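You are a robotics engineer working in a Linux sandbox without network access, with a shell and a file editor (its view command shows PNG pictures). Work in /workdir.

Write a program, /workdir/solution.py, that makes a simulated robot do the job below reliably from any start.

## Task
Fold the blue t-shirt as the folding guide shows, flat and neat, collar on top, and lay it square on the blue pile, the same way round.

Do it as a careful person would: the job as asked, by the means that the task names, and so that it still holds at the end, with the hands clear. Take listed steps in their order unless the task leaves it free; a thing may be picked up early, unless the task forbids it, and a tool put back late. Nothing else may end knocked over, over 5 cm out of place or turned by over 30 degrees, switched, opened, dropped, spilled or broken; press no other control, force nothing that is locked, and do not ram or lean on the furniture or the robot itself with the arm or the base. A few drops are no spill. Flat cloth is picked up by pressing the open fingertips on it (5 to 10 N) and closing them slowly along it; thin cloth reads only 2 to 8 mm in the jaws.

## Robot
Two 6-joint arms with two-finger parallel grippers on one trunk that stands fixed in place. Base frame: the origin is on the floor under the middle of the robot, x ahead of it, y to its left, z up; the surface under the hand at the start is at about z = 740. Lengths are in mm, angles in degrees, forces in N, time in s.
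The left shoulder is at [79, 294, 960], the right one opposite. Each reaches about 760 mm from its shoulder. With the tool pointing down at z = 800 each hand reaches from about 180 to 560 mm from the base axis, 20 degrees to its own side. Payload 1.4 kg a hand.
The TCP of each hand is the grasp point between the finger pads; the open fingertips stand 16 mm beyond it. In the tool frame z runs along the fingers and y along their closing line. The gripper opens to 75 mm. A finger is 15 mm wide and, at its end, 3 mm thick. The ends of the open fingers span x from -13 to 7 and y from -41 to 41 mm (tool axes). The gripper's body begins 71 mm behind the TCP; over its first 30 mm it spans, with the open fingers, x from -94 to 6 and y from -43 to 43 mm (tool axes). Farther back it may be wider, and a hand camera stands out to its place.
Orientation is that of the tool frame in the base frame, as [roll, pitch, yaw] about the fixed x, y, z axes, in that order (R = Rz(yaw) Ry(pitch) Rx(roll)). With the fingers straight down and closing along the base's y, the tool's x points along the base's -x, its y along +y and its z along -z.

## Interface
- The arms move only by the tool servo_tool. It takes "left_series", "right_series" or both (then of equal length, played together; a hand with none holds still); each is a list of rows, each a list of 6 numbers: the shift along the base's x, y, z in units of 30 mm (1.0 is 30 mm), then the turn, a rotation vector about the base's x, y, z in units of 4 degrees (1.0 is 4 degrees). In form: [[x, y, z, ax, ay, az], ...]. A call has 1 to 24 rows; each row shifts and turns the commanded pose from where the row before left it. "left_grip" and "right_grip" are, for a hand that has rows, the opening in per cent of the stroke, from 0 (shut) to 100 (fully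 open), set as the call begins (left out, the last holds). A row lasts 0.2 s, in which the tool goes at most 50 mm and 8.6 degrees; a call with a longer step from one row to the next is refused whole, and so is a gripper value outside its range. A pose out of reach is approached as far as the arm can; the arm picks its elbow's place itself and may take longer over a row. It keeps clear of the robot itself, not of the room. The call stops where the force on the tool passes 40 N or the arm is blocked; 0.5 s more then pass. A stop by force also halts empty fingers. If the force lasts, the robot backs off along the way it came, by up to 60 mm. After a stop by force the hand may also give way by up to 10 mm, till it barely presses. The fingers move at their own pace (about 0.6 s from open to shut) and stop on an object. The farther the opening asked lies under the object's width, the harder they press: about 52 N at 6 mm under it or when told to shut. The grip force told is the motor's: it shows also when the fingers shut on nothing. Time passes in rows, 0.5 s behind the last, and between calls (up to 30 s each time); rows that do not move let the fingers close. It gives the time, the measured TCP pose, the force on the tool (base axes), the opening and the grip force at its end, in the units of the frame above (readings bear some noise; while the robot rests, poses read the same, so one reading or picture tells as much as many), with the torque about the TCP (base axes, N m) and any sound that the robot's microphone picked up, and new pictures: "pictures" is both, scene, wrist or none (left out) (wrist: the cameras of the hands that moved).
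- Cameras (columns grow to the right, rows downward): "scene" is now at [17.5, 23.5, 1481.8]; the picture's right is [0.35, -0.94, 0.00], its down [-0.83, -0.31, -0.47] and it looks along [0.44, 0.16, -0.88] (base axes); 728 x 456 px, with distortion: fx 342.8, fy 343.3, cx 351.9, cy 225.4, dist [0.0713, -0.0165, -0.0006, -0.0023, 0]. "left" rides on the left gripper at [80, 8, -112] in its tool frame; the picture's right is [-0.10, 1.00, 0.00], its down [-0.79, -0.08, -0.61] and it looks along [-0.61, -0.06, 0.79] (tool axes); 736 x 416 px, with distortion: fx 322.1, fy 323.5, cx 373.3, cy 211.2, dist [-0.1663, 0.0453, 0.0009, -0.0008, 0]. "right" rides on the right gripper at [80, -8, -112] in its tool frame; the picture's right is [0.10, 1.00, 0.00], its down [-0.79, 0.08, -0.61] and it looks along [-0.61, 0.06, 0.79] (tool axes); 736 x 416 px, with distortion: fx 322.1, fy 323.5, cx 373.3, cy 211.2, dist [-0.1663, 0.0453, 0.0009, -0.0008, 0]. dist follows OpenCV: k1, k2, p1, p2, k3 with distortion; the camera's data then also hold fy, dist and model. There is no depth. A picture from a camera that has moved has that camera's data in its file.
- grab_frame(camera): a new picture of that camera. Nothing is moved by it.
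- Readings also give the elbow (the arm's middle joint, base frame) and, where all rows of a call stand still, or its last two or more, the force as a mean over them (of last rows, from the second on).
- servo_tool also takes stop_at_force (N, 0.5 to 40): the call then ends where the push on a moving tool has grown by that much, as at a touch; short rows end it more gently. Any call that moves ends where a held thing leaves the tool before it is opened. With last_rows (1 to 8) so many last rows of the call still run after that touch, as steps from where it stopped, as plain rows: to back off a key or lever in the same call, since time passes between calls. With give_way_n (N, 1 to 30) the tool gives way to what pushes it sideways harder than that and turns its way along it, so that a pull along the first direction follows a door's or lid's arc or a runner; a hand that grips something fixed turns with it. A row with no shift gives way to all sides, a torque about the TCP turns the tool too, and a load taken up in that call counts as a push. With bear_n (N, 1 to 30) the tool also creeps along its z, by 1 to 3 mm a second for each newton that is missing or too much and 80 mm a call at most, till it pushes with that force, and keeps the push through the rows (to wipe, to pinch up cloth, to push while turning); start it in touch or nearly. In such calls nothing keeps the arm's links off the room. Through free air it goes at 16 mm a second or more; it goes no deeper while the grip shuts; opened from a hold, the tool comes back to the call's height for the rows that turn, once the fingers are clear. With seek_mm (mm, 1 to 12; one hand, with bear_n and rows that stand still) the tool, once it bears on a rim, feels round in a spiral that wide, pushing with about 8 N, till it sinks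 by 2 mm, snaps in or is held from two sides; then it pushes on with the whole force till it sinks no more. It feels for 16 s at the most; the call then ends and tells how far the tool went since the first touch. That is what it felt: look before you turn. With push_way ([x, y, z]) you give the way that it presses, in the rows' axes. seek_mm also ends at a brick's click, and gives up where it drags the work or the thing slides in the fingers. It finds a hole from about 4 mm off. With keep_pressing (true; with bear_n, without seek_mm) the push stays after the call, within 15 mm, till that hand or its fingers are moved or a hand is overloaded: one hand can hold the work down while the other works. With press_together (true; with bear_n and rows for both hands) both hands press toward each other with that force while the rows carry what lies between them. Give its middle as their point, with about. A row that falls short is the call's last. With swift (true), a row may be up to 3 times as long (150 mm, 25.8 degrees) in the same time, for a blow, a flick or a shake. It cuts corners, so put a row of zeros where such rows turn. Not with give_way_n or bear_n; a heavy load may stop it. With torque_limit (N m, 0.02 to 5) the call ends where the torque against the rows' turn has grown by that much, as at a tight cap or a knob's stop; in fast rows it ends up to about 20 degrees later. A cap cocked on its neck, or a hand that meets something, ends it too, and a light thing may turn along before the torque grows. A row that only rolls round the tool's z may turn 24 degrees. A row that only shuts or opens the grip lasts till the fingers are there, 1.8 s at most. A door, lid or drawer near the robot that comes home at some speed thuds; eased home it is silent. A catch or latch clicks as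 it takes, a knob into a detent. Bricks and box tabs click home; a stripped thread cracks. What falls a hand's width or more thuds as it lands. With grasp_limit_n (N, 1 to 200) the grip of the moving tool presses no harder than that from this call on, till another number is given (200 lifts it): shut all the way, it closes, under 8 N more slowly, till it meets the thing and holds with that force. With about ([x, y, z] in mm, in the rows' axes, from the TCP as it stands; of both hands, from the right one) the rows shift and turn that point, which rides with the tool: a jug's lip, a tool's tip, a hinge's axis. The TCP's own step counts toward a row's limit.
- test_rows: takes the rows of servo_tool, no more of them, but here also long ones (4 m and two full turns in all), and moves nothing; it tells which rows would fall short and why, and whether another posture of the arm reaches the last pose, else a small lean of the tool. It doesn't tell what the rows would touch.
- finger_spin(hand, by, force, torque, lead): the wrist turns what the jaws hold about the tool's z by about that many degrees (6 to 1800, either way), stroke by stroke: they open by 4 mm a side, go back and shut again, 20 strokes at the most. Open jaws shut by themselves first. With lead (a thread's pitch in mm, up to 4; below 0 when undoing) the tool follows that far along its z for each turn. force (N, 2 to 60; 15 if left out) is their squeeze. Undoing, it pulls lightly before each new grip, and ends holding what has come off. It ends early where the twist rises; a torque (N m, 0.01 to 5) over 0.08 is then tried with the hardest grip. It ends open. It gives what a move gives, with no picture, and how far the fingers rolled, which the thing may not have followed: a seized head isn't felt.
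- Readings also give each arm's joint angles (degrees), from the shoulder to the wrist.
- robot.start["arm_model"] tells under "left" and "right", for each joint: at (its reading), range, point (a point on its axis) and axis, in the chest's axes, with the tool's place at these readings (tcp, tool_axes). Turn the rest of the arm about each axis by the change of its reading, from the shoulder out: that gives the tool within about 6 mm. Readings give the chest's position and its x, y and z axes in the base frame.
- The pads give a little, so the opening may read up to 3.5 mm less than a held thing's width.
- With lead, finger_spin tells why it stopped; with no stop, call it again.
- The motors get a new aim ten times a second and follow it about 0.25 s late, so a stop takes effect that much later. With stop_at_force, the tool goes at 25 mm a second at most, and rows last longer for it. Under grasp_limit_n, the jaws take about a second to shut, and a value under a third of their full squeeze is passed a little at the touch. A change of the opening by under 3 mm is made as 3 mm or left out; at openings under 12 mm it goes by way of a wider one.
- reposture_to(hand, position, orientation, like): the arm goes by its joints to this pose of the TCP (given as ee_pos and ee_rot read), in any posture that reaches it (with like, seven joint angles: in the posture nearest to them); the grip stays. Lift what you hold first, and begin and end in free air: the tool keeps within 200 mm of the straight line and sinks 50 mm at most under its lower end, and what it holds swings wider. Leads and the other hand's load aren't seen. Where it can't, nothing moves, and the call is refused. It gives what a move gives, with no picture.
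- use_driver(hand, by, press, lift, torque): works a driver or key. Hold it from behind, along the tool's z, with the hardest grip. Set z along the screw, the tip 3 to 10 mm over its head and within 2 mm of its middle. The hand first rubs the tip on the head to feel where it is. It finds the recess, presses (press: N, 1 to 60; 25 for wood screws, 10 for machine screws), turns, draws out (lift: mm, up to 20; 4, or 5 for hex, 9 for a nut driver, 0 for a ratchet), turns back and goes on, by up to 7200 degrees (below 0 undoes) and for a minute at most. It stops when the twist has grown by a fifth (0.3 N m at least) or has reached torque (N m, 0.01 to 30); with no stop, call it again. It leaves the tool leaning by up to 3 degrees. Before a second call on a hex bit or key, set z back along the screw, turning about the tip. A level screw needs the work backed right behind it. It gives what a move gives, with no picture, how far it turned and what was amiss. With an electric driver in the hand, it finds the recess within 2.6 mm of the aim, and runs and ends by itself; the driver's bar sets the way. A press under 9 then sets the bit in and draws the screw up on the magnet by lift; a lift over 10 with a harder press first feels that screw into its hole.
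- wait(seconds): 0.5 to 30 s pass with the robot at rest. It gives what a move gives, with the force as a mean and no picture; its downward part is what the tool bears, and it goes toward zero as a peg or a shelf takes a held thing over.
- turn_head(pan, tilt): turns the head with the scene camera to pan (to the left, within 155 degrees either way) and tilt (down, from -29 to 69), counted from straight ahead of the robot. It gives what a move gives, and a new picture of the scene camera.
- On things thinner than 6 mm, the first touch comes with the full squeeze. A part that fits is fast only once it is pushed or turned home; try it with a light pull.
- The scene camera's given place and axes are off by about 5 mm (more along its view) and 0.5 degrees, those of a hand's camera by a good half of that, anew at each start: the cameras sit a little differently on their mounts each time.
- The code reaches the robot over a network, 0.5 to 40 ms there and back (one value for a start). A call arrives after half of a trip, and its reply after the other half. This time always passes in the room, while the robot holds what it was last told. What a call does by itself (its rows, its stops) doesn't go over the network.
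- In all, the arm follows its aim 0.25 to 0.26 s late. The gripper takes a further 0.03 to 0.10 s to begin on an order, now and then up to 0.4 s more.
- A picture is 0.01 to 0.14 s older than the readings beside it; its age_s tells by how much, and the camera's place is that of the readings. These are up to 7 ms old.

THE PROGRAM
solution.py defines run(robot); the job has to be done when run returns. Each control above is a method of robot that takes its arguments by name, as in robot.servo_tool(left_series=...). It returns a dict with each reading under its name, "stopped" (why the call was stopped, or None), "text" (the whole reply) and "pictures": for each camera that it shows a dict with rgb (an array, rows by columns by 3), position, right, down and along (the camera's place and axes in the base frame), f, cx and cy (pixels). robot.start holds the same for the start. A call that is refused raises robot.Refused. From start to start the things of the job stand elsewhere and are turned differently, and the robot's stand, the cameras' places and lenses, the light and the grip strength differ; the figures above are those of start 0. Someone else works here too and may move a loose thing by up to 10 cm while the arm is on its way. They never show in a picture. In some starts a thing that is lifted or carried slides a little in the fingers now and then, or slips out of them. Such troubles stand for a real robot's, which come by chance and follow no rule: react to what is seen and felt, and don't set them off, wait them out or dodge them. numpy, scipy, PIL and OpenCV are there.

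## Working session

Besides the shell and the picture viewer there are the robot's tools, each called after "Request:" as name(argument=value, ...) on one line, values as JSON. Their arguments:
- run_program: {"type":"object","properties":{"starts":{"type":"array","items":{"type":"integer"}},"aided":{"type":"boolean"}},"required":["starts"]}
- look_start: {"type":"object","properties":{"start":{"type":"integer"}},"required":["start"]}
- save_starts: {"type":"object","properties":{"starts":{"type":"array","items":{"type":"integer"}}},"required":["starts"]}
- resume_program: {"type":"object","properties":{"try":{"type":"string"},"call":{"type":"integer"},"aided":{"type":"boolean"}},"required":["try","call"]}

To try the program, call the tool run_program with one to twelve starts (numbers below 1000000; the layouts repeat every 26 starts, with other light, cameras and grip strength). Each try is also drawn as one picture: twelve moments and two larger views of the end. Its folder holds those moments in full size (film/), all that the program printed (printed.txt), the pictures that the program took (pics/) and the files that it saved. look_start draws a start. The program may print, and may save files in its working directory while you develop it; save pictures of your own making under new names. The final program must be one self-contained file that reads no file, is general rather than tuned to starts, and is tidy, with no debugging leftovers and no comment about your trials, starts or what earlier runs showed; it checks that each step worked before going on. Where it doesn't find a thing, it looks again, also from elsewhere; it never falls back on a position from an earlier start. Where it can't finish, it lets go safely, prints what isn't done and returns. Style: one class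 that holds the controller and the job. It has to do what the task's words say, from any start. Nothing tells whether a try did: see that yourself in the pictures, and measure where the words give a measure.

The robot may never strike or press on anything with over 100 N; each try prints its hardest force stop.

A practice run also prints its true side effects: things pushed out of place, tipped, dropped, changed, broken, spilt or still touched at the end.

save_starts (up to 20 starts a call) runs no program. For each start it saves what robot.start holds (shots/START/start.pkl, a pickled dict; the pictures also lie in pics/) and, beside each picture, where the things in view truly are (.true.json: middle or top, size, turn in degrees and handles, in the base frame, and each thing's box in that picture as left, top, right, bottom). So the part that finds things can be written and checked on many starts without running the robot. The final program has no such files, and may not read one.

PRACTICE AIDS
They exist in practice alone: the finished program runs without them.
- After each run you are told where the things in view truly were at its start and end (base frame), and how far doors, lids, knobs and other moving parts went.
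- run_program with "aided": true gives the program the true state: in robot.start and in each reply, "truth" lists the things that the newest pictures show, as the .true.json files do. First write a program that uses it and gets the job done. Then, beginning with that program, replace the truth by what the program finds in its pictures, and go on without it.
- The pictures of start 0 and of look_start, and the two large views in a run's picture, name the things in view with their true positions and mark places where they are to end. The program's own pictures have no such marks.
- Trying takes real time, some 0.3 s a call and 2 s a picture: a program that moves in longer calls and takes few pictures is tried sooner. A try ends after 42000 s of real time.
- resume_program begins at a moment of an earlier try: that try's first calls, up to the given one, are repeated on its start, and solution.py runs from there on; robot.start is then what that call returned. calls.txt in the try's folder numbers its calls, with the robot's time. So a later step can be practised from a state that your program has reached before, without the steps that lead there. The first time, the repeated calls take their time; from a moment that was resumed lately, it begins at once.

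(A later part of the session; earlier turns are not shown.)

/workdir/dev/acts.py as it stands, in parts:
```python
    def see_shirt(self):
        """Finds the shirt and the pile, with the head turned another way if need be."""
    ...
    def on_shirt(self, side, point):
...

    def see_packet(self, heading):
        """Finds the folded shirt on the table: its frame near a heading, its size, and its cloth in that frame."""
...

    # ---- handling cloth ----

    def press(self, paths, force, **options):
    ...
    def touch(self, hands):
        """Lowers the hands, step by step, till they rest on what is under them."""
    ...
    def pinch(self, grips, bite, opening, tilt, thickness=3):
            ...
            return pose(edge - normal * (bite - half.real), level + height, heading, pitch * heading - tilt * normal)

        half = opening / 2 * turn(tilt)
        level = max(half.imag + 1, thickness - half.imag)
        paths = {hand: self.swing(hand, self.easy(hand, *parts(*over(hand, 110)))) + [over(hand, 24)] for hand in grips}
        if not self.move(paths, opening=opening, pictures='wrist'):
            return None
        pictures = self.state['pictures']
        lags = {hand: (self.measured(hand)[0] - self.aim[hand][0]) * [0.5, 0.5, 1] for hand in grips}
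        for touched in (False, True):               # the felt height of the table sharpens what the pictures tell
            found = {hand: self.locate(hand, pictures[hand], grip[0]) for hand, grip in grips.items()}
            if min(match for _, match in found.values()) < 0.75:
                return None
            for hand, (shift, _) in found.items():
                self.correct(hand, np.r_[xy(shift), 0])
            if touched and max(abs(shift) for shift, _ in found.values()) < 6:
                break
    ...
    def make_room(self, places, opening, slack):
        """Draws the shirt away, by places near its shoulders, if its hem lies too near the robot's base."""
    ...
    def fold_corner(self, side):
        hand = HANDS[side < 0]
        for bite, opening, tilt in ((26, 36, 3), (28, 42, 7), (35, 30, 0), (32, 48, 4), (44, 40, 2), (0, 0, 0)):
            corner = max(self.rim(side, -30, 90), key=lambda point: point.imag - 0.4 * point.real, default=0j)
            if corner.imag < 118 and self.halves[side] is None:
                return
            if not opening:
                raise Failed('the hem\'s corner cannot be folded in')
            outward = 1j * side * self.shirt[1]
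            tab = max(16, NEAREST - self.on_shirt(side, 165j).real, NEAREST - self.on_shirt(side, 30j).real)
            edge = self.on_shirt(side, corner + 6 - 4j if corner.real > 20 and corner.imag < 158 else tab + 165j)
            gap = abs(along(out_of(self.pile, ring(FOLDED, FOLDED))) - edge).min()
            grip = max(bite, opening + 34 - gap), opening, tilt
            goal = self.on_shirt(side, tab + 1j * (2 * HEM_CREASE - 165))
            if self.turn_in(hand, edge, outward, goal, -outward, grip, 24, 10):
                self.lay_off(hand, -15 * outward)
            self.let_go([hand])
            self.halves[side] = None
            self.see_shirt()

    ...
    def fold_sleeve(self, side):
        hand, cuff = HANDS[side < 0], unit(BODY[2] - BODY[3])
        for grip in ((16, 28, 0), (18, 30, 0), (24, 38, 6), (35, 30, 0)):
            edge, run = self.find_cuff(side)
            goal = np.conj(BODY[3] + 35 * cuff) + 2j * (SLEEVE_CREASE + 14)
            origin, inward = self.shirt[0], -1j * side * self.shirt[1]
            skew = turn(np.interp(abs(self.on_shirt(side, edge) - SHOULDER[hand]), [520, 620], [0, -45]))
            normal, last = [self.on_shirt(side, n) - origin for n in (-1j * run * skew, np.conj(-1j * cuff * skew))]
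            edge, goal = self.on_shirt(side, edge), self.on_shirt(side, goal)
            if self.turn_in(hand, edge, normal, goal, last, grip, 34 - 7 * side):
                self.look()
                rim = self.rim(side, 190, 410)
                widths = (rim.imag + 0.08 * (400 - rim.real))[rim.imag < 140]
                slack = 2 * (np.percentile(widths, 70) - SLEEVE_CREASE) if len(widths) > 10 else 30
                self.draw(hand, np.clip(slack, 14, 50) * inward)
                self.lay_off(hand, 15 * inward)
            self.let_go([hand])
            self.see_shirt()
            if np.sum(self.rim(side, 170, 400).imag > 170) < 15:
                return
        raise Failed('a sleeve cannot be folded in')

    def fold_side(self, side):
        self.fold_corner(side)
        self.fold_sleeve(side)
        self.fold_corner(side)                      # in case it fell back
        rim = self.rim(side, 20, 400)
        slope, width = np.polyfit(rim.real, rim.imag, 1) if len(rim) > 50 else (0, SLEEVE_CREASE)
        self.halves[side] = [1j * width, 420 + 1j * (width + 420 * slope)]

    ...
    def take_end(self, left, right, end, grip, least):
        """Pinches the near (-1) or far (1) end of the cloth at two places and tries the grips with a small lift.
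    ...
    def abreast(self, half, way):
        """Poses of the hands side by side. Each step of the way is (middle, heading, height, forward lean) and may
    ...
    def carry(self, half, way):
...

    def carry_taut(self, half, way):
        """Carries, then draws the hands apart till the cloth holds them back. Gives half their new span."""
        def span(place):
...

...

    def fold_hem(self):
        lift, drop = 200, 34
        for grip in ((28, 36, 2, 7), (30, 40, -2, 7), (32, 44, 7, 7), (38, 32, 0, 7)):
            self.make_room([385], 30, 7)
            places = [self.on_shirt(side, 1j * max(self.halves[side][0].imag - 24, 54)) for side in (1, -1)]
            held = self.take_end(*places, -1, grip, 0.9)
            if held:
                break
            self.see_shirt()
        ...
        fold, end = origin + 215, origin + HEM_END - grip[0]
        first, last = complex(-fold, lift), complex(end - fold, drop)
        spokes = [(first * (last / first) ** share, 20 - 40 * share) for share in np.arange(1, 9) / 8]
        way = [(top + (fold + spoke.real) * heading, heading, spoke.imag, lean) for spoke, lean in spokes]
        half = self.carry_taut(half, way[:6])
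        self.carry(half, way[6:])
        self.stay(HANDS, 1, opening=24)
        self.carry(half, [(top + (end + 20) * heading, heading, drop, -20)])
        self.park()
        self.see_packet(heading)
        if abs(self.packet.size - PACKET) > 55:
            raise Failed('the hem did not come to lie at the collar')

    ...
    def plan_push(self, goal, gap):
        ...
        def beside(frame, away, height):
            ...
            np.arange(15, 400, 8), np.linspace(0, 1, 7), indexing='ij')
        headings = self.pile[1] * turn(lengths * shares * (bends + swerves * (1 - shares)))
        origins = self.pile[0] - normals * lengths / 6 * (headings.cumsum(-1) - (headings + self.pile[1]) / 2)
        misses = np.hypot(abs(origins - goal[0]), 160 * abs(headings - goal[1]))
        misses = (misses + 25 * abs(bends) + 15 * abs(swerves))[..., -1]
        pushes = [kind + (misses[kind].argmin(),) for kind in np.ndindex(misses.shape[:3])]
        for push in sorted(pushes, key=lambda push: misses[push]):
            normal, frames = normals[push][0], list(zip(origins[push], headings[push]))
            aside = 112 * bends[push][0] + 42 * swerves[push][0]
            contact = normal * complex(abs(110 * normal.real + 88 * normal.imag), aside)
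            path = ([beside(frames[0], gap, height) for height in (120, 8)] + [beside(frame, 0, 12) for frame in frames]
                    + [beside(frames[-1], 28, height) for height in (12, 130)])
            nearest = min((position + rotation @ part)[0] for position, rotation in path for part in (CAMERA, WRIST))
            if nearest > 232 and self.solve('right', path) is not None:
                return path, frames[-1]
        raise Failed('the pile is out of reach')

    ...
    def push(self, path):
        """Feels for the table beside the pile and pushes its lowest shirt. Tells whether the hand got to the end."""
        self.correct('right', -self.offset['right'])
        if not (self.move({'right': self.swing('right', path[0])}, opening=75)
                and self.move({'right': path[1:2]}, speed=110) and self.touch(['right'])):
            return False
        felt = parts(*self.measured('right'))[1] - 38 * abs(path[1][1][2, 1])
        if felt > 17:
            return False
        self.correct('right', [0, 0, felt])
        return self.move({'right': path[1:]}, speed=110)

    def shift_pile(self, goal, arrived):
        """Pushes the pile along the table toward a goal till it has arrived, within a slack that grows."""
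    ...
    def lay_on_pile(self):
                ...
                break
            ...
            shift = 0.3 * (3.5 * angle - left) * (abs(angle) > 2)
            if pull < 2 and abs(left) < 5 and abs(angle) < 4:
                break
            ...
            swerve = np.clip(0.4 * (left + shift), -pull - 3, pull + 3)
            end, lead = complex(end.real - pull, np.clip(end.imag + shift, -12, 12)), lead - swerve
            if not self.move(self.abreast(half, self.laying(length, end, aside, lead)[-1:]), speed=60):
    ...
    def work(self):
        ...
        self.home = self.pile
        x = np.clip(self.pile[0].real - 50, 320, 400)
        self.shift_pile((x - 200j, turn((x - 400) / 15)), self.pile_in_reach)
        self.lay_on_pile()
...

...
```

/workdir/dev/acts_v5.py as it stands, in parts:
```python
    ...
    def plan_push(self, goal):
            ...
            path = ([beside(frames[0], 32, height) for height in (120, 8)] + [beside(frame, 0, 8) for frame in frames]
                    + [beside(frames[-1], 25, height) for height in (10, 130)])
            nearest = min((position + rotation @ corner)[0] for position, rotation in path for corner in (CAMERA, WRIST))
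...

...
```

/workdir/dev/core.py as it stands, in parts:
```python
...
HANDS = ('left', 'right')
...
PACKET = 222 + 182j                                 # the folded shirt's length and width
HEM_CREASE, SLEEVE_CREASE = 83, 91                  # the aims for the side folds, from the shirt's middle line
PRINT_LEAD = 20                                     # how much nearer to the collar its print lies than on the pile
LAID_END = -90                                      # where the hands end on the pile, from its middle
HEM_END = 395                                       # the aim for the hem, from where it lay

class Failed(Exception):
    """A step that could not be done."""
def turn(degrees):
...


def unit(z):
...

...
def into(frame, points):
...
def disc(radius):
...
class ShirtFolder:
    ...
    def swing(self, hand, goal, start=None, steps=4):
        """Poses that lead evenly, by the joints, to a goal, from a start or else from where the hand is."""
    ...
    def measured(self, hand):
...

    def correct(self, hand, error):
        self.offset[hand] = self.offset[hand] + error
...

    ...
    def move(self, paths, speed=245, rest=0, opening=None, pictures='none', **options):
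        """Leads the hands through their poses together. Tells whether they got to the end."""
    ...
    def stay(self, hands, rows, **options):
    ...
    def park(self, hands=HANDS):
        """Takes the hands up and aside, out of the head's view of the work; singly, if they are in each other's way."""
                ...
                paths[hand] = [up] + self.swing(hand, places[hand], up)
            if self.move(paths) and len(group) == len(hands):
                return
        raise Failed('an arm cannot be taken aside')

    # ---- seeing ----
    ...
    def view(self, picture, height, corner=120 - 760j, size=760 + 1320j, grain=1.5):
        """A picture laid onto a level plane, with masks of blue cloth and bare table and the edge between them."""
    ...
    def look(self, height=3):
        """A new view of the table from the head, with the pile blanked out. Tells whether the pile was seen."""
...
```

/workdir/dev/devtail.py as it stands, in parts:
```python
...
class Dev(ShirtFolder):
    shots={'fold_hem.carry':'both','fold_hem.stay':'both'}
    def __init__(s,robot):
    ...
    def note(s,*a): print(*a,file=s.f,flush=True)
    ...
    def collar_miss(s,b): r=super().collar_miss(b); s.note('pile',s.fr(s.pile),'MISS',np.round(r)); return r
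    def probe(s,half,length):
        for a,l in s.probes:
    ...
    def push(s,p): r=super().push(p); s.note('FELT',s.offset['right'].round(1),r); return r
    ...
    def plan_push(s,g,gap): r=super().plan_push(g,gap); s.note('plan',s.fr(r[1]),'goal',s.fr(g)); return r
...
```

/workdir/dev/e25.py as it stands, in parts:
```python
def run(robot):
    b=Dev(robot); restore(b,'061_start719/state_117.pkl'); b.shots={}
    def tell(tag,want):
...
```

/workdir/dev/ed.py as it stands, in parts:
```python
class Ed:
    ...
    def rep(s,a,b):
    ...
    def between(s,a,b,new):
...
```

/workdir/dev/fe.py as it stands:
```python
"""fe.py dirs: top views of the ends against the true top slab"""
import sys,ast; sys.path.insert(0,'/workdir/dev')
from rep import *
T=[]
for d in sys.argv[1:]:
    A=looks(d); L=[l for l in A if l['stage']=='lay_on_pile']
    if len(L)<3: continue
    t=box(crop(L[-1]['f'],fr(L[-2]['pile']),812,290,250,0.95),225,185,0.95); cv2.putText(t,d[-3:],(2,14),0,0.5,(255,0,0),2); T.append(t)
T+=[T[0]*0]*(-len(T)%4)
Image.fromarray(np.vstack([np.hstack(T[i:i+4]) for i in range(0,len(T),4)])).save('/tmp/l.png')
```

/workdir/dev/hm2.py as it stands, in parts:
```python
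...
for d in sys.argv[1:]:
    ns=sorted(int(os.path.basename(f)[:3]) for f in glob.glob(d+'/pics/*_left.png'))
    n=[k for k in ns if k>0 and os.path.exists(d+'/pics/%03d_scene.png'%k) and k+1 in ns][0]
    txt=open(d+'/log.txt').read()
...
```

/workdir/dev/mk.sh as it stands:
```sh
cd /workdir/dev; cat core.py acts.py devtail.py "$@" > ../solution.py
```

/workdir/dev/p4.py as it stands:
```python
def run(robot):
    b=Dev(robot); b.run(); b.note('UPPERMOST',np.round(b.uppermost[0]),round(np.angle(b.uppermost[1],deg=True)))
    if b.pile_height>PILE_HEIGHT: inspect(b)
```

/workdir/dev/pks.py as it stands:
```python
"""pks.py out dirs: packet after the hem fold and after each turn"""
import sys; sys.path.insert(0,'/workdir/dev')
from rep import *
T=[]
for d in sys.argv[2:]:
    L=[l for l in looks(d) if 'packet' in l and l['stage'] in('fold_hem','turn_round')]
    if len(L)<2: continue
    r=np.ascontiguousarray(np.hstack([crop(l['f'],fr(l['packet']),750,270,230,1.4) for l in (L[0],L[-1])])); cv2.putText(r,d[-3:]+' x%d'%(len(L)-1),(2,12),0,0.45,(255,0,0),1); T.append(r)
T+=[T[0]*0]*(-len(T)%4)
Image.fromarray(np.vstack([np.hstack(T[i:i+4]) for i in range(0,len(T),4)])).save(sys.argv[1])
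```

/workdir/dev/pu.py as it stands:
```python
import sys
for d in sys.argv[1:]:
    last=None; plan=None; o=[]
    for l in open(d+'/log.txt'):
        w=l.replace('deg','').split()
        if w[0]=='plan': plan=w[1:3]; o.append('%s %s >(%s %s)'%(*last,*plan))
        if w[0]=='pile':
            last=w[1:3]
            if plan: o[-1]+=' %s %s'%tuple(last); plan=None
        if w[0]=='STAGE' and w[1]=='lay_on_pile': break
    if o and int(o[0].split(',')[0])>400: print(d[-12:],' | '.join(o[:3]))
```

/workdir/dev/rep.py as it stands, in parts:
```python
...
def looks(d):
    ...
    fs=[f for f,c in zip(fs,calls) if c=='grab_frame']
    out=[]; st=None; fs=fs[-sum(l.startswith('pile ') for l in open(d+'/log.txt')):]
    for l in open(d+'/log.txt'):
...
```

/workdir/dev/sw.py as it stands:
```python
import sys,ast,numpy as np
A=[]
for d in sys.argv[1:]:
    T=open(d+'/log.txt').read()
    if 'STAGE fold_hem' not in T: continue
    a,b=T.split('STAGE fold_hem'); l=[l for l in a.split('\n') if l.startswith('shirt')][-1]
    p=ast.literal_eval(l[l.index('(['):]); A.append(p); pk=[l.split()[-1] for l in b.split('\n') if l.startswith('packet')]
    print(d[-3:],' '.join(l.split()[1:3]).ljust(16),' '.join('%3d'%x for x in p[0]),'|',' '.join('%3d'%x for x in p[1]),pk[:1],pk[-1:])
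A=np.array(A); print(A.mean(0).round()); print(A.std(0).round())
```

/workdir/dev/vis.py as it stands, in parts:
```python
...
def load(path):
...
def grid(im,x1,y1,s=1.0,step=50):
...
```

```bash
cd /workdir/dev && cp acts.py acts_v10.py && cp core.py core_v10.py && cat > /tmp/e.py <<'E'
from ed import Ed
with Ed('core.py') as e:
    e.rep("""HEM_CREASE, SLEEVE_CREASE = 83, 91                  # the aims for the side folds, from the shirt's middle line
""","""HEM_CREASE = {1: 86, -1: 83}                        # the aims for the side folds, from the shirt's middle line
SLEEVE_CREASE = {1: 95, -1: 92}
""")
    e.rep("""    def correct(self, hand, error):""","""    def lag(self, hand):
        return self.measured(hand)[0] - self.aim[hand][0]

    def correct(self, hand, error):""")
    e.rep("""len(group) == len(hands):
                return
""","""len(group) == len(hands):
                self.aim.update({hand: self.measured(hand) for hand in hands if np.linalg.norm(self.lag(hand)[:2]) > 7})
                return
""")
with Ed('acts.py') as e:
    e.rep("(self.measured(hand)[0] - self.aim[hand][0]) * [0.5","self.lag(hand) * [0.5")
    e.rep("2 * HEM_CREASE - 165","2 * HEM_CREASE[side] - 165")
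    e.rep("(SLEEVE_CREASE + 14)","(SLEEVE_CREASE[side] + 14)")
    e.rep("70) - SLEEVE_CREASE)","70) - SLEEVE_CREASE[side])")
    e.rep("(0, SLEEVE_CREASE)","(0, SLEEVE_CREASE[side])")
    e.rep("""    # ---- handling cloth ----
""","""    def see_strip(self, frame, height):
        \"\"\"The cloth that lies along the axis of a frame, in that frame.\"\"\"
        self.look(height)
        cloth = into(frame, self.scene.grid[cv2.morphologyEx(self.scene.bare, cv2.MORPH_OPEN, disc(2)) > 0])
        cloth = cloth[(abs(cloth.imag) < 160) & (cloth.real < 425)]
        if len(cloth) < 1000:
            raise Failed('the shirt is not to be seen')
        return cloth

    # ---- handling cloth ----
""")
    s=e.s if hasattr(e,'s') else None
E
cat ed.py
```

```text
class Ed:
    def __init__(s,f): s.f='/workdir/dev/'+f; s.s=open(s.f).read()
    def rep(s,a,b):
        assert s.s.count(a)==1,(s.s.count(a),a)
        s.s=s.s.replace(a,b)
    def between(s,a,b,new):
        assert s.s.count(a)==1,(s.s.count(a),a)
        i=s.s.index(a); j=s.s.index(b,i); s.s=s.s[:i]+new+s.s[j:]
    def __enter__(s): return s
    def __exit__(s,t,*a):
        if t is None: open(s.f,'w').write(s.s)
```

```bash
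cd /workdir/dev && cat > hm3.py <<'E'
import sys,glob,re,os
from rep import *
from core import ShirtFolder as S, into, unit, disc
s=S.__new__(S)
for d in sys.argv[1:]:
    ns=sorted(int(os.path.basename(f)[:3]) for f in glob.glob(d+'/pics/*_left.png'))
    n=[k for k in ns if k>0 and os.path.exists(d+'/pics/%03d_scene.png'%k) and k+1 in ns][0]
    txt=open(d+'/log.txt').read()
    l,r=[complex(*np.subtract(*[np.array(q.split(),float) for q in re.findall(r'fold_hem.carry %s t \S+ \[(.*?)\] off \[(.*?)\]'%h,txt)[0]])[:2]) for h in 'lr']
    F=(l+r)/2,-1j*unit(l-r)
    v=s.view(load(d+'/pics/%03d_scene.png'%n),20); c=into(F,v.grid[cv2.morphologyEx(v.cloth,cv2.MORPH_OPEN,disc(2))>0]); c=c[(abs(c.imag)<160)&(c.real<60)]
    e=np.percentile(c.imag[abs(c.real+15)<25],[0.5,99.5])
    f=[np.percentile(c.real[sd*c.imag>45],1) for sd in (1,-1)]
    g=np.percentile(c.imag[c.real<max(f)+30],[0.5,99.5])
    print(d[-3:],e.round(),'aside %.1f'%e.mean(),np.round(f),'skew %.1f'%(f[0]-f[1]),'fold mid %.1f'%g.mean())
E
python3 hm3.py ../runs/075_*
```

```text
758 [-102.   86.] aside -7.9 [-148. -167.] skew 18.6 fold mid -1.8
789 [-88.  92.] aside 1.9 [-156. -153.] skew -2.4 fold mid 0.2
790 [-85.  80.] aside -2.8 [-154. -157.] skew 2.4 fold mid 1.1
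791 [-84.  90.] aside 3.1 [-155. -153.] skew -1.8 fold mid 4.7
794 [-82.  86.] aside 2.0 [-165. -159.] skew -5.8 fold mid 1.3
796 [-85.  82.] aside -1.7 [-155. -160.] skew 4.6 fold mid 4.5
828 [-83.  87.] aside 2.3 [-153. -150.] skew -2.5 fold mid 2.2
862 [-91.  86.] aside -2.8 [-141. -158.] skew 17.1 fold mid -5.1
865 [-87.  90.] aside 1.7 [-156. -154.] skew -1.5 fold mid 2.9
866 [-80.  83.] aside 1.5 [-151. -158.] skew 6.9 fold mid 12.1
870 [-82.  91.] aside 4.0 [-162. -150.] skew -11.6 fold mid -4.8
871 [-89.  92.] aside 1.6 [-154. -159.] skew 4.8 fold mid 2.2
```

```bash
cd /workdir/dev && sed -i '$d' /tmp/e.py && cat >> /tmp/e.py <<'E'
    e.between("""    def fold_hem(self):""","""        self.park()
        self.see_packet(heading)""","""    def take_hem(self):
        \"\"\"Takes the narrowed shirt by both ends of its hem. Gives the grips' middle and half their span.\"\"\"
        for grip in ((28, 36, 2, 7), (30, 40, -2, 7), (32, 44, 7, 7), (38, 32, 0, 7)):
            self.make_room([385], 30, 7)
            places = [self.on_shirt(side, 1j * max(self.halves[side][0].imag - 24, 54)) for side in (1, -1)]
            held = self.take_end(*places, -1, grip, 0.9)
            if held:
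                return held
            self.see_shirt()
        raise Failed('the hem cannot be taken')

    def fold_hem(self):
        def arc(aside=0, lead=0):
            first, last, shares = complex(-fold, lift), complex(end - fold, drop), np.arange(1, 9) / 8
            return [(top + (fold + spoke.real + 1j * aside * share) * heading, heading, spoke.imag, 20 - 40 * share,
                     lead * unit(spoke)) for spoke, share in zip(first * (last / first) ** shares, shares)]

        lift, drop = 200, 34
        (middle, half), heading = self.take_hem(), self.shirt[1]
        top = middle + (240 - middle.real) * heading
        half = self.carry_taut(half, [(middle, heading, 70, 10), (top, heading, lift, 20)])
        cloth = self.see_strip((top, heading), 3)
        origin = np.percentile(cloth.real, 99.9) - 442
        shoulders = np.percentile(cloth.imag[cloth.real > origin + 370], [1, 99])
        if np.ptp(shoulders) > 150:
            heading = heading * unit(origin + 390 + 1j * shoulders.mean())
        fold, end = origin + 215, origin + HEM_END
        way = arc()
        half = self.carry_taut(half, way[:6])
        self.carry(half, way[6:])
        cloth = self.see_strip(way[-1][:2], 20)
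        sides = cloth.imag[abs(cloth.real + 15) < 25]
        left = np.clip((sides.max(initial=0) + sides.min(initial=0)) / 2, -15, 15)
        skew = np.clip(sum(side * cloth.real[side * cloth.imag > 45].min(initial=0) for side in (1, -1)), -25, 25)
        if abs(left) > 5 or abs(skew) > 6:          # one grip is deeper or farther in than the other: lay it anew
            self.carry(half, way[-2:0:-1])
            way = arc(-1.5 * left, -0.7 * skew)
            self.carry(half, way[1:])
        self.stay(HANDS, 1, opening=24)
        self.carry(half, [(way[-1][0] + 20 * heading, *way[-1][1:])])
""")
    e.rep("42 * swerves","58 * swerves")
    e.rep("""        if not (self.move({'right': self.swing('right', path[0])}, opening=75)
                and self.move({'right': path[1:2]}, speed=110) and self.touch(['right'])):
            return False
""","""        if not self.move({'right': self.swing('right', path[0])}, opening=75):
            return False
        path = [(position - self.lag('right') * [0, 0, 1], rotation) for position, rotation in path]
        if not (self.move({'right': path[1:2]}, speed=110) and self.touch(['right'])):
            return False
""")
    e.rep("for height in (120, 8)] + [beside(frame, 0, 12)","for height in (120, 6)] + [beside(frame, 0, 10)")
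    e.rep("for height in (12, 130)]","for height in (10, 130)]")
    e.rep("if pull < 2 and abs(left) < 5 and abs(angle) < 4:","if pull < 2 and max(abs(left), 1.25 * abs(angle)) < max(5, 3 - beyond):")
    e.rep("shift, -12, 12)","shift, -7, 7)")
    e.rep("""320, 400)
        self.shift_pile((x - 200j, turn((x - 400) / 15)), self.pile_in_reach)""","""320, 430)
        self.shift_pile((x - 200j, turn(np.interp(x, [320, 400, 430], [-5, 0, 8]))), self.pile_in_reach)""")
with Ed('core.py') as e:
    e.rep("HEM_END = 395                                       # the aim for the hem, from where it lay","HEM_END = 367                                       # where the hands end with the hem, from where it lay")
E
python3 /tmp/e.py 2>&1 || PYTHONPATH=. python3 /tmp/e.py; awk 'length>120' core.py acts.py; grep -n "CREASE\|HEM_END" acts.py; sh mk.sh t2.py && python3 fake.py 24 /workdir/runs/075_start796/pics/003_scene.png 2>&1 | tail -5; cat t2.py; grep -h " push r" ../runs/07[1245]_*/log.txt | python3 -c "
import sys,re,numpy as np
X=np.array([sum([q.split() for q in re.findall(r'\[(.*?)\]',l)[:2]],[]) for l in sys.stdin],float)
i=np.where((X[:-1,2]>850)&(X[1:,2]<800))[0]; print(len(i),X[i,5].mean(),X[i,5].std(),np.percentile(X[i+1,5]-X[i,5],[5,25,50,75,95]))"
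```

```text
Traceback (most recent call last):
  File "/tmp/e.py", line 1, in <module>
    from ed import Ed
ModuleNotFoundError: No module named 'ed'
222:            goal = self.on_shirt(side, tab + 1j * (2 * HEM_CREASE[side] - 165))
244:            goal = np.conj(BODY[3] + 35 * cuff) + 2j * (SLEEVE_CREASE[side] + 14)
253:                slack = 2 * (np.percentile(widths, 70) - SLEEVE_CREASE[side]) if len(widths) > 10 else 30
267:        slope, width = np.polyfit(rim.real, rim.imag, 1) if len(rim) > 50 else (0, SLEEVE_CREASE[side])
344:        fold, end = origin + 215, origin + HEM_END
the shirt did not come to lie square on the pile
time 26.69999999999999
def run(robot):
    b=Dev(robot); b.look(); b.pile=(400-200j,1+0j); b.packet=SimpleNamespace(frame=(332+125j,-1+0j))
    b.take_fold=lambda:(420+125j,78,225); b.move(b.abreast(78,[(420+125j,1,100,0)]))
    try: b.lay_on_pile()
    except Failed as e: print(e)
117 -1.6444444444444442 2.732690494902537 [-0.96  0.2   1.    1.8   3.96]
```

```bash
cd /workdir/dev && cat > t3.py <<'E'
def run(robot):
    b=Dev(robot); b.see_shirt()
    b.take_hem=lambda:(b.shirt[0]+28,62); b.move(b.abreast(62,[(b.shirt[0]+28,b.shirt[1],50,0)]))
    try: b.fold_hem()
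    except Failed as e: print(e)
    b.home=b.pile; b.touch=lambda h:True
    print(b.push(b.plan_push((350-200j,1),54)[0]))
E
sh mk.sh t3.py && python3 fake.py 24 /workdir/runs/075_start758/pics/081_scene.png 2>&1 | tail -5
python3 - <<'E'
from ed import Ed
with Ed('devtail.py') as e:
    e.rep("shots={'fold_hem.carry':'both','fold_hem.stay':'both'}","shots={}")
    e.rep("    def probe(","""    def see_strip(s,f,h):
        c=super().see_strip(f,h)
        if h>10:
            d=c.imag[abs(c.real+15)<25]; s.note('HEM left %.1f skew %.1f'%((d.max(initial=0)+d.min(initial=0))/2,sum(k*c.real[k*c.imag>45].min(initial=0) for k in (1,-1))))
        return c
    def probe(""")
E
sh mk.sh t3.py && python3 fake.py 24 /workdir/runs/075_start758/pics/003_scene.png 2>&1 | tail -5; grep HEM log.txt; sh mk.sh p4.py
```

```text
    b=Dev(robot); b.see_shirt()
                  ~~~~~~~~~~~^^
  File "solution.py", line 397, in see_shirt
    raise Failed('the shirt or the pile is not to be seen')
Failed: the shirt or the pile is not to be seen
the hem did not come to lie at the collar
True
time 30.799999999999997grep: log.txt: No such file or directory
```

Request:
run_program(starts=[758,862,870,871,866,794,796,828,834,838,790,859], aided=true)

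```text
start 758: the program ran to its end; ended at 238 s after 184 calls; force stops 0; side effects: none; picture: runs/076_start758/film.png
truly, at the start (base frame, mm): blue t-shirt middle [510.0, 69.0, 742.0], its own corners (two of the hem, then the upper outer ends) [[289.0, -112.0, 742.0], [268.0, 220.0, 742.0], [608.0, 328.0, 743.0], [639.0, -176.0, 743.0]], the middle of its top edge [712.0, 81.0, 742.0], 100% lying open; folded blue t-shirt middle [449.0, -331.0, 792.0], turned -65.0 degrees; folded blue t-shirt middle [455.0, -340.0, 771.0], turned -64.0 degrees; folded blue t-shirt middle [458.0, -331.0, 750.0], turned -67.0 degrees
truly, at the end (base frame, mm): blue t-shirt middle [439.0, -343.0, 814.0], its own corners (two of the hem, then the upper outer ends) [[511.0, -264.0, 811.0], [569.0, -361.0, 809.0], [448.0, -290.0, 815.0], [494.0, -367.0, 810.0]], the middle of its top edge [534.0, -289.0, 804.0], 27% lying open; folded blue t-shirt middle [450.0, -333.0, 792.0], turned -66.0 degrees; folded blue t-shirt middle [455.0, -340.0, 771.0], turned -65.0 degrees; folded blue t-shirt middle [456.0, -336.0, 750.0], turned -64.0 degrees

start 862: the program ran to its end; ended at 267 s after 194 calls; force stops 0; side effects: none; picture: runs/076_start862/film.png
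truly, at the start (base frame, mm): blue t-shirt middle [510.0, 69.0, 742.0], its own corners (two of the hem, then the upper outer ends) [[289.0, -112.0, 742.0], [268.0, 220.0, 742.0], [608.0, 328.0, 743.0], [639.0, -176.0, 743.0]], the middle of its top edge [712.0, 81.0, 742.0], 100% lying open; folded blue t-shirt middle [449.0, -331.0, 792.0], turned -65.0 degrees; folded blue t-shirt middle [455.0, -340.0, 771.0], turned -64.0 degrees; folded blue t-shirt middle [458.0, -331.0, 750.0], turned -67.0 degrees
truly, at the end (base frame, mm): blue t-shirt middle [441.0, -335.0, 816.0], its own corners (two of the hem, then the upper outer ends) [[511.0, -241.0, 804.0], [539.0, -360.0, 807.0], [488.0, -310.0, 812.0], [505.0, -356.0, 822.0]], the middle of its top edge [539.0, -278.0, 804.0], 29% lying open; folded blue t-shirt middle [448.0, -331.0, 792.0], turned -67.0 degrees; folded blue t-shirt middle [454.0, -337.0, 771.0], turned -66.0 degrees; folded blue t-shirt middle [456.0, -333.0, 750.0], turned -65.0 degrees

start 870: the program ran to its end; ended at 242 s after 175 calls; force stops 0; side effects: none; picture: runs/076_start870/film.png
truly, at the start (base frame, mm): blue t-shirt middle [435.0, 61.0, 742.0], its own corners (two of the hem, then the upper outer ends) [[248.0, -154.0, 742.0], [171.0, 170.0, 742.0], [487.0, 332.0, 744.0], [605.0, -157.0, 743.0]], the middle of its top edge [632.0, 108.0, 742.0], 100% lying open; folded blue t-shirt middle [418.0, -345.0, 792.0], turned -93.0 degrees; folded blue t-shirt middle [421.0, -354.0, 771.0], turned -92.0 degrees; folded blue t-shirt middle [427.0, -350.0, 750.0], turned -95.0 degrees
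truly, at the end (base frame, mm): blue t-shirt middle [413.0, -353.0, 817.0], its own corners (two of the hem, then the upper outer ends) [[496.0, -316.0, 817.0], [499.0, -404.0, 811.0], [474.0, -308.0, 822.0], [465.0, -399.0, 823.0]], the middle of its top edge [527.0, -346.0, 804.0], 27% lying open; folded blue t-shirt middle [428.0, -348.0, 792.0], turned -95.0 degrees; folded blue t-shirt middle [431.0, -357.0, 771.0], turned -94.0 degrees; folded blue t-shirt middle [436.0, -357.0, 750.0], turned -95.0 degrees

start 871: the program ran to its end; ended at 288 s after 200 calls; force stops 0; side effects: none; picture: runs/076_start871/film.png
truly, at the start (base frame, mm): blue t-shirt middle [482.0, -13.0, 742.0], its own corners (two of the hem, then the upper outer ends) [[258.0, -190.0, 742.0], [242.0, 143.0, 742.0], [584.0, 245.0, 743.0], [608.0, -259.0, 743.0]], the middle of its top edge [684.0, -3.0, 742.0], 100% lying open; folded blue t-shirt middle [482.0, -486.0, 792.0], turned -83.0 degrees; folded blue t-shirt middle [489.0, -487.0, 771.0], turned -82.0 degrees; folded blue t-shirt middle [494.0, -481.0, 750.0], turned -85.0 degrees
truly, at the end (base frame, mm): blue t-shirt middle [448.0, -506.0, 814.0], its own corners (two of the hem, then the upper outer ends) [[538.0, -406.0, 807.0], [506.0, -577.0, 805.0], [485.0, -467.0, 817.0], [515.0, -536.0, 812.0]], the middle of its top edge [571.0, -500.0, 804.0], 32% lying open; folded blue t-shirt middle [469.0, -494.0, 792.0], turned -84.0 degrees; folded blue t-shirt middle [476.0, -494.0, 771.0], turned -83.0 degrees; folded blue t-shirt middle [478.0, -484.0, 750.0], turned -79.0 degrees

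start 866: the program ran to its end; ended at 242 s after 167 calls; force stops 0; side effects: none; picture: runs/076_start866/film.png
truly, at the start (base frame, mm): blue t-shirt middle [425.0, 12.0, 742.0], its own corners (two of the hem, then the upper outer ends) [[172.0, -121.0, 742.0], [219.0, 209.0, 742.0], [573.0, 245.0, 743.0], [503.0, -254.0, 743.0]], the middle of its top edge [625.0, -17.0, 742.0], 100% lying open; folded blue t-shirt middle [400.0, -483.0, 792.0], turned -119.0 degrees; folded blue t-shirt middle [398.0, -487.0, 771.0], turned -118.0 degrees; folded blue t-shirt middle [405.0, -483.0, 750.0], turned -120.0 degrees
truly, at the end (base frame, mm): blue t-shirt middle [384.0, -476.0, 817.0], its own corners (two of the hem, then the upper outer ends) [[468.0, -493.0, 807.0], [436.0, -560.0, 815.0], [448.0, -453.0, 826.0], [379.0, -546.0, 819.0]], the middle of its top edge [486.0, -538.0, 804.0], 27% lying open; folded blue t-shirt middle [405.0, -488.0, 792.0], turned -124.0 degrees; folded blue t-shirt middle [403.0, -491.0, 771.0], turned -123.0 degrees; folded blue t-shirt middle [410.0, -494.0, 750.0], turned -121.0 degrees

start 794: the program ran to its end; ended at 242 s after 163 calls; force stops 0; side effects: none; picture: runs/076_start794/film.png
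truly, at the start (base frame, mm): blue t-shirt middle [412.0, 140.0, 742.0], its own corners (two of the hem, then the upper outer ends) [[175.0, -19.0, 742.0], [186.0, 314.0, 742.0], [535.0, 388.0, 743.0], [519.0, -116.0, 743.0]], the middle of its top edge [615.0, 133.0, 742.0], 100% lying open; folded blue t-shirt middle [417.0, -363.0, 792.0], turned -76.0 degrees; folded blue t-shirt middle [424.0, -363.0, 771.0], turned -75.0 degrees; folded blue t-shirt middle [428.0, -356.0, 750.0], turned -78.0 degrees
truly, at the end (base frame, mm): blue t-shirt middle [390.0, -371.0, 818.0], its own corners (two of the hem, then the upper outer ends) [[474.0, -308.0, 813.0], [421.0, -404.0, 813.0], [473.0, -370.0, 806.0], [444.0, -385.0, 803.0]], the middle of its top edge [513.0, -341.0, 804.0], 30% lying open; folded blue t-shirt middle [417.0, -370.0, 792.0], turned -79.0 degrees; folded blue t-shirt middle [424.0, -370.0, 771.0], turned -78.0 degrees; folded blue t-shirt middle [428.0, -366.0, 750.0], turned -77.0 degrees

start 796: the program ran to its end; ended at 244 s after 180 calls; force stops 1, the hardest at 48 N; side effects: none; picture: runs/076_start796/film.png
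truly, at the start (base frame, mm): blue t-shirt middle [464.0, 58.0, 742.0], its own corners (two of the hem, then the upper outer ends) [[225.0, -100.0, 742.0], [238.0, 233.0, 742.0], [588.0, 305.0, 743.0], [568.0, -199.0, 743.0]], the middle of its top edge [666.0, 50.0, 742.0], 100% lying open; folded blue t-shirt middle [330.0, -466.0, 792.0], turned -81.0 degrees; folded blue t-shirt middle [336.0, -467.0, 771.0], turned -80.0 degrees; folded blue t-shirt middle [341.0, -461.0, 750.0], turned -83.0 degrees
truly, at the end (base frame, mm): blue t-shirt middle [304.0, -475.0, 818.0], its own corners (two of the hem, then the upper outer ends) [[373.0, -419.0, 808.0], [376.0, -518.0, 810.0], [377.0, -438.0, 809.0], [347.0, -514.0, 826.0]], the middle of its top edge [429.0, -458.0, 804.0], 29% lying open; folded blue t-shirt middle [329.0, -476.0, 792.0], turned -88.0 degrees; folded blue t-shirt middle [334.0, -473.0, 771.0], turned -87.0 degrees; folded blue t-shirt middle [340.0, -469.0, 750.0], turned -84.0 degrees

start 828: the program ran to its end; ended at 209 s after 144 calls; force stops 0; side effects: none; picture: runs/076_start828/film.png
truly, at the start (base frame, mm): blue t-shirt middle [492.0, -5.0, 742.0], its own corners (two of the hem, then the upper outer ends) [[291.0, -208.0, 742.0], [235.0, 120.0, 742.0], [562.0, 263.0, 743.0], [647.0, -234.0, 743.0]], the middle of its top edge [691.0, 30.0, 742.0], 100% lying open; folded blue t-shirt middle [466.0, -432.0, 792.0], turned -125.0 degrees; folded blue t-shirt middle [462.0, -436.0, 771.0], turned -124.0 degrees; folded blue t-shirt middle [470.0, -435.0, 750.0], turned -127.0 degrees
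truly, at the end (base frame, mm): blue t-shirt middle [461.0, -404.0, 818.0], its own corners (two of the hem, then the upper outer ends) [[567.0, -423.0, 809.0], [507.0, -481.0, 813.0], [524.0, -407.0, 829.0], [462.0, -468.0, 819.0]], the middle of its top edge [555.0, -476.0, 804.0], 28% lying open; folded blue t-shirt middle [472.0, -420.0, 792.0], turned -129.0 degrees; folded blue t-shirt middle [470.0, -422.0, 771.0], turned -128.0 degrees; folded blue t-shirt middle [477.0, -420.0, 750.0], turned -125.0 degrees

start 834: the program ran to its end; ended at 232 s after 170 calls; force stops 0; side effects: none; picture: runs/076_start834/film.png
truly, at the start (base frame, mm): blue t-shirt middle [412.0, -55.0, 742.0], its own corners (two of the hem, then the upper outer ends) [[192.0, -237.0, 742.0], [169.0, 95.0, 742.0], [509.0, 204.0, 743.0], [543.0, -299.0, 743.0]], the middle of its top edge [614.0, -42.0, 742.0], 100% lying open; folded blue t-shirt middle [481.0, -470.0, 792.0], turned -91.0 degrees; folded blue t-shirt middle [484.0, -478.0, 771.0], turned -90.0 degrees; folded blue t-shirt middle [490.0, -474.0, 750.0], turned -93.0 degrees
truly, at the end (base frame, mm): blue t-shirt middle [449.0, -443.0, 816.0], its own corners (two of the hem, then the upper outer ends) [[513.0, -425.0, 807.0], [523.0, -501.0, 807.0], [484.0, -429.0, 821.0], [498.0, -481.0, 815.0]], the middle of its top edge [576.0, -445.0, 804.0], 31% lying open; folded blue t-shirt middle [469.0, -445.0, 792.0], turned -89.0 degrees; folded blue t-shirt middle [476.0, -449.0, 771.0], turned -88.0 degrees; folded blue t-shirt middle [488.0, -451.0, 750.0], turned -90.0 degrees

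start 838: the program ran to its end; ended at 211 s after 148 calls; force stops 0; side effects: none; picture: runs/076_start838/film.png
truly, at the start (base frame, mm): blue t-shirt middle [492.0, -24.0, 742.0], its own corners (two of the hem, then the upper outer ends) [[278.0, -213.0, 742.0], [245.0, 119.0, 742.0], [582.0, 238.0, 743.0], [631.0, -264.0, 743.0]], the middle of its top edge [694.0, -4.0, 742.0], 100% lying open; folded blue t-shirt middle [490.0, -494.0, 792.0], turned -93.0 degrees; folded blue t-shirt middle [493.0, -503.0, 771.0], turned -92.0 degrees
truly, at the end (base frame, mm): blue t-shirt middle [485.0, -483.0, 814.0], its own corners (two of the hem, then the upper outer ends) [[576.0, -470.0, 809.0], [556.0, -524.0, 815.0], [533.0, -458.0, 817.0], [526.0, -510.0, 813.0]], the middle of its top edge [594.0, -512.0, 804.0], 30% lying open; folded blue t-shirt middle [493.0, -484.0, 792.0], turned -99.0 degrees; folded blue t-shirt middle [496.0, -497.0, 771.0], turned -98.0 degrees; folded blue t-shirt middle [500.0, -491.0, 750.0], turned -95.0 degrees

start 790: the program ran to its end; ended at 250 s after 170 calls; force stops 0; side effects: none; picture: runs/076_start790/film.png
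truly, at the start (base frame, mm): blue t-shirt middle [424.0, 65.0, 742.0], its own corners (two of the hem, then the upper outer ends) [[218.0, -132.0, 742.0], [172.0, 198.0, 742.0], [503.0, 331.0, 743.0], [571.0, -168.0, 743.0]], the middle of its top edge [625.0, 93.0, 742.0], 100% lying open; folded blue t-shirt middle [292.0, -367.0, 792.0], turned -91.0 degrees; folded blue t-shirt middle [296.0, -374.0, 771.0], turned -89.0 degrees; folded blue t-shirt middle [301.0, -370.0, 750.0], turned -92.0 degrees
truly, at the end (base frame, mm): blue t-shirt middle [275.0, -360.0, 814.0], its own corners (two of the hem, then the upper outer ends) [[371.0, -308.0, 806.0], [360.0, -433.0, 810.0], [301.0, -330.0, 815.0], [311.0, -420.0, 812.0]], the middle of its top edge [395.0, -364.0, 804.0], 30% lying open; folded blue t-shirt middle [293.0, -362.0, 792.0], turned -93.0 degrees; folded blue t-shirt middle [297.0, -370.0, 771.0], turned -92.0 degrees; folded blue t-shirt middle [302.0, -368.0, 750.0], turned -92.0 degrees

start 859: the program ran to its end; ended at 184 s after 141 calls; force stops 0; side effects: none; picture: runs/076_start859/film.png
truly, at the start (base frame, mm): blue t-shirt middle [520.0, 117.0, 742.0], its own corners (two of the hem, then the upper outer ends) [[339.0, -103.0, 742.0], [253.0, 218.0, 742.0], [565.0, 391.0, 743.0], [696.0, -97.0, 743.0]], the middle of its top edge [715.0, 170.0, 742.0], 100% lying open; folded blue t-shirt middle [438.0, -241.0, 792.0], turned -85.0 degrees; folded blue t-shirt middle [444.0, -244.0, 771.0], turned -84.0 degrees; folded blue t-shirt middle [450.0, -240.0, 750.0], turned -87.0 degrees
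truly, at the end (base frame, mm): blue t-shirt middle [421.0, -246.0, 817.0], its own corners (two of the hem, then the upper outer ends) [[505.0, -215.0, 807.0], [498.0, -275.0, 814.0], [467.0, -207.0, 826.0], [445.0, -266.0, 821.0]], the middle of its top edge [541.0, -234.0, 804.0], 29% lying open; folded blue t-shirt middle [438.0, -241.0, 792.0], turned -85.0 degrees; folded blue t-shirt middle [444.0, -244.0, 771.0], turned -84.0 degrees; folded blue t-shirt middle [450.0, -240.0, 750.0], turned -87.0 degrees
```

```bash
cd /workdir/dev && python3 score.py ../runs/076_*; grep HEM ../runs/076_*/log.txt | cut -c9-; python3 fe.py ../runs/076_*; python3 pks.py /tmp/a.png ../runs/076_*; python3 sw.py ../runs/076_* | tail -4; python3 pu.py ../runs/076_*; grep -h -B3 stopped ../runs/076_*/log.txt | cut -c1-200
```

```text
076_start758 183 208x177 y  -3 rot   2 far -10 near   0 L   0 R  -2 neck   4 worst 16 top 841
076_start790 169 219x183 y   0 rot   0 far  -3 near  -2 L  -2 R   0 neck   5 worst  5 top 836
076_start794 162 225x180 y   3 rot  -1 far  -5 near   7 L   5 R   3 neck   9 worst  9 top 842
076_start796 179 222x182 y  -1 rot   2 far  -4 near   3 L   8 R   0 neck   9 worst  9 top 843
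076_start828 143 218x178 y   5 rot   1 far  -5 near  -2 L   3 R  -8 neck   0 worst  8 top 837
076_start834 169 235x180 y   6 rot  -2 far   1 near  10 L   2 R  -1 neck  -3 worst 10 top 839
076_start838 147 218x188 y  -4 rot   0 far  -1 near  -3 L   4 R  13 neck  -7 worst 13 top 835
076_start859 140 unseen
076_start862 193 216x187 y  -1 rot   0 far  -1 near  -9 L   8 R  11 neck  14 worst 14 top 840
076_start866 166 212x173 y  -3 rot   3 far -10 near   1 L  -1 R   0 neck   0 worst 12 top 841
076_start870 174 216x176 y  -5 rot   5 far  -7 near  -3 L   4 R   1 neck   4 worst  8 top 838
076_start871 199 228x187 y -10 rot   1 far  -4 near  14 L  -4 R  11 neck  -8 worst 14 top 835
076_start758/log.txt:HEM left -2.6 skew 14.2
076_start790/log.txt:HEM left -1.8 skew 4.6
076_start794/log.txt:HEM left -4.2 skew 0.8
076_start796/log.txt:HEM left 2.6 skew 3.0
076_start828/log.txt:HEM left 2.6 skew -3.9
076_start834/log.txt:HEM left 2.1 skew 1.0
076_start838/log.txt:HEM left 1.0 skew 0.7
076_start859/log.txt:HEM left -0.4 skew -9.6
076_start862/log.txt:HEM left -3.3 skew 2.4
076_start866/log.txt:HEM left -0.1 skew -1.4
076_start870/log.txt:HEM left 4.3 skew -1.6
076_start871/log.txt:HEM left -6.0 skew 0.5
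[[79. 83. 86. 88. 89. 89. 88. 88. 88.]
 [81. 83. 86. 87. 89. 88. 88. 90. 92.]]
[[4. 4. 4. 4. 4. 5. 7. 6. 7.]
 [4. 3. 4. 3. 2. 3. 4. 5. 7.]]
076_start758 457,-336 26 >(409,-194 3) 412,-199 6
076_start794 408,-365 15 >(366,-196 -3) 362,-192 -3
076_start828 468,-431 -36 >(464,-186 15) 498,-180 12
076_start834 471,-454 -1 >(417,-206 11) 451,-192 3
076_start838 494,-494 -2 >(441,-197 13) 458,-193 11
076_start862 455,-336 26 >(406,-194 3) 410,-200 4
076_start866 401,-493 -27 >(383,-181 5) 393,-184 5
076_start870 419,-352 -3 >(396,-195 5) 393,-198 11
076_start871 478,-495 7 >(419,-206 7) 430,-207 7
166 touch r t 216.4 [305.3 -42.9 752.7] off [ 0.7 -0.4 -4.4] F [-0.3, -2.1, 1.4] cop - w 75.0  
167 touch r t 217.1 [305.3 -43.1 752.2] off [ 0.7 -0.6 -2.1] F [0.1, 3.7, 4.5] cop -35 w 74.9  
168 touch r t 217.8 [305.3 -43.6 752. ] off [ 0.7 -1.1 -0.4] F [-0.4, 4.7, 7.1] cop -28 w 74.8  
169 push r t 222.5 [ 305.2 -311.4  763.8] off [  -5.6   37.1 -126.1] F [-2.2, 2.4, 12.6] cop -28 w 74.8 stopped in row 21 (right hand): the force on the tool passed its limit at 48 N (the readings are
```

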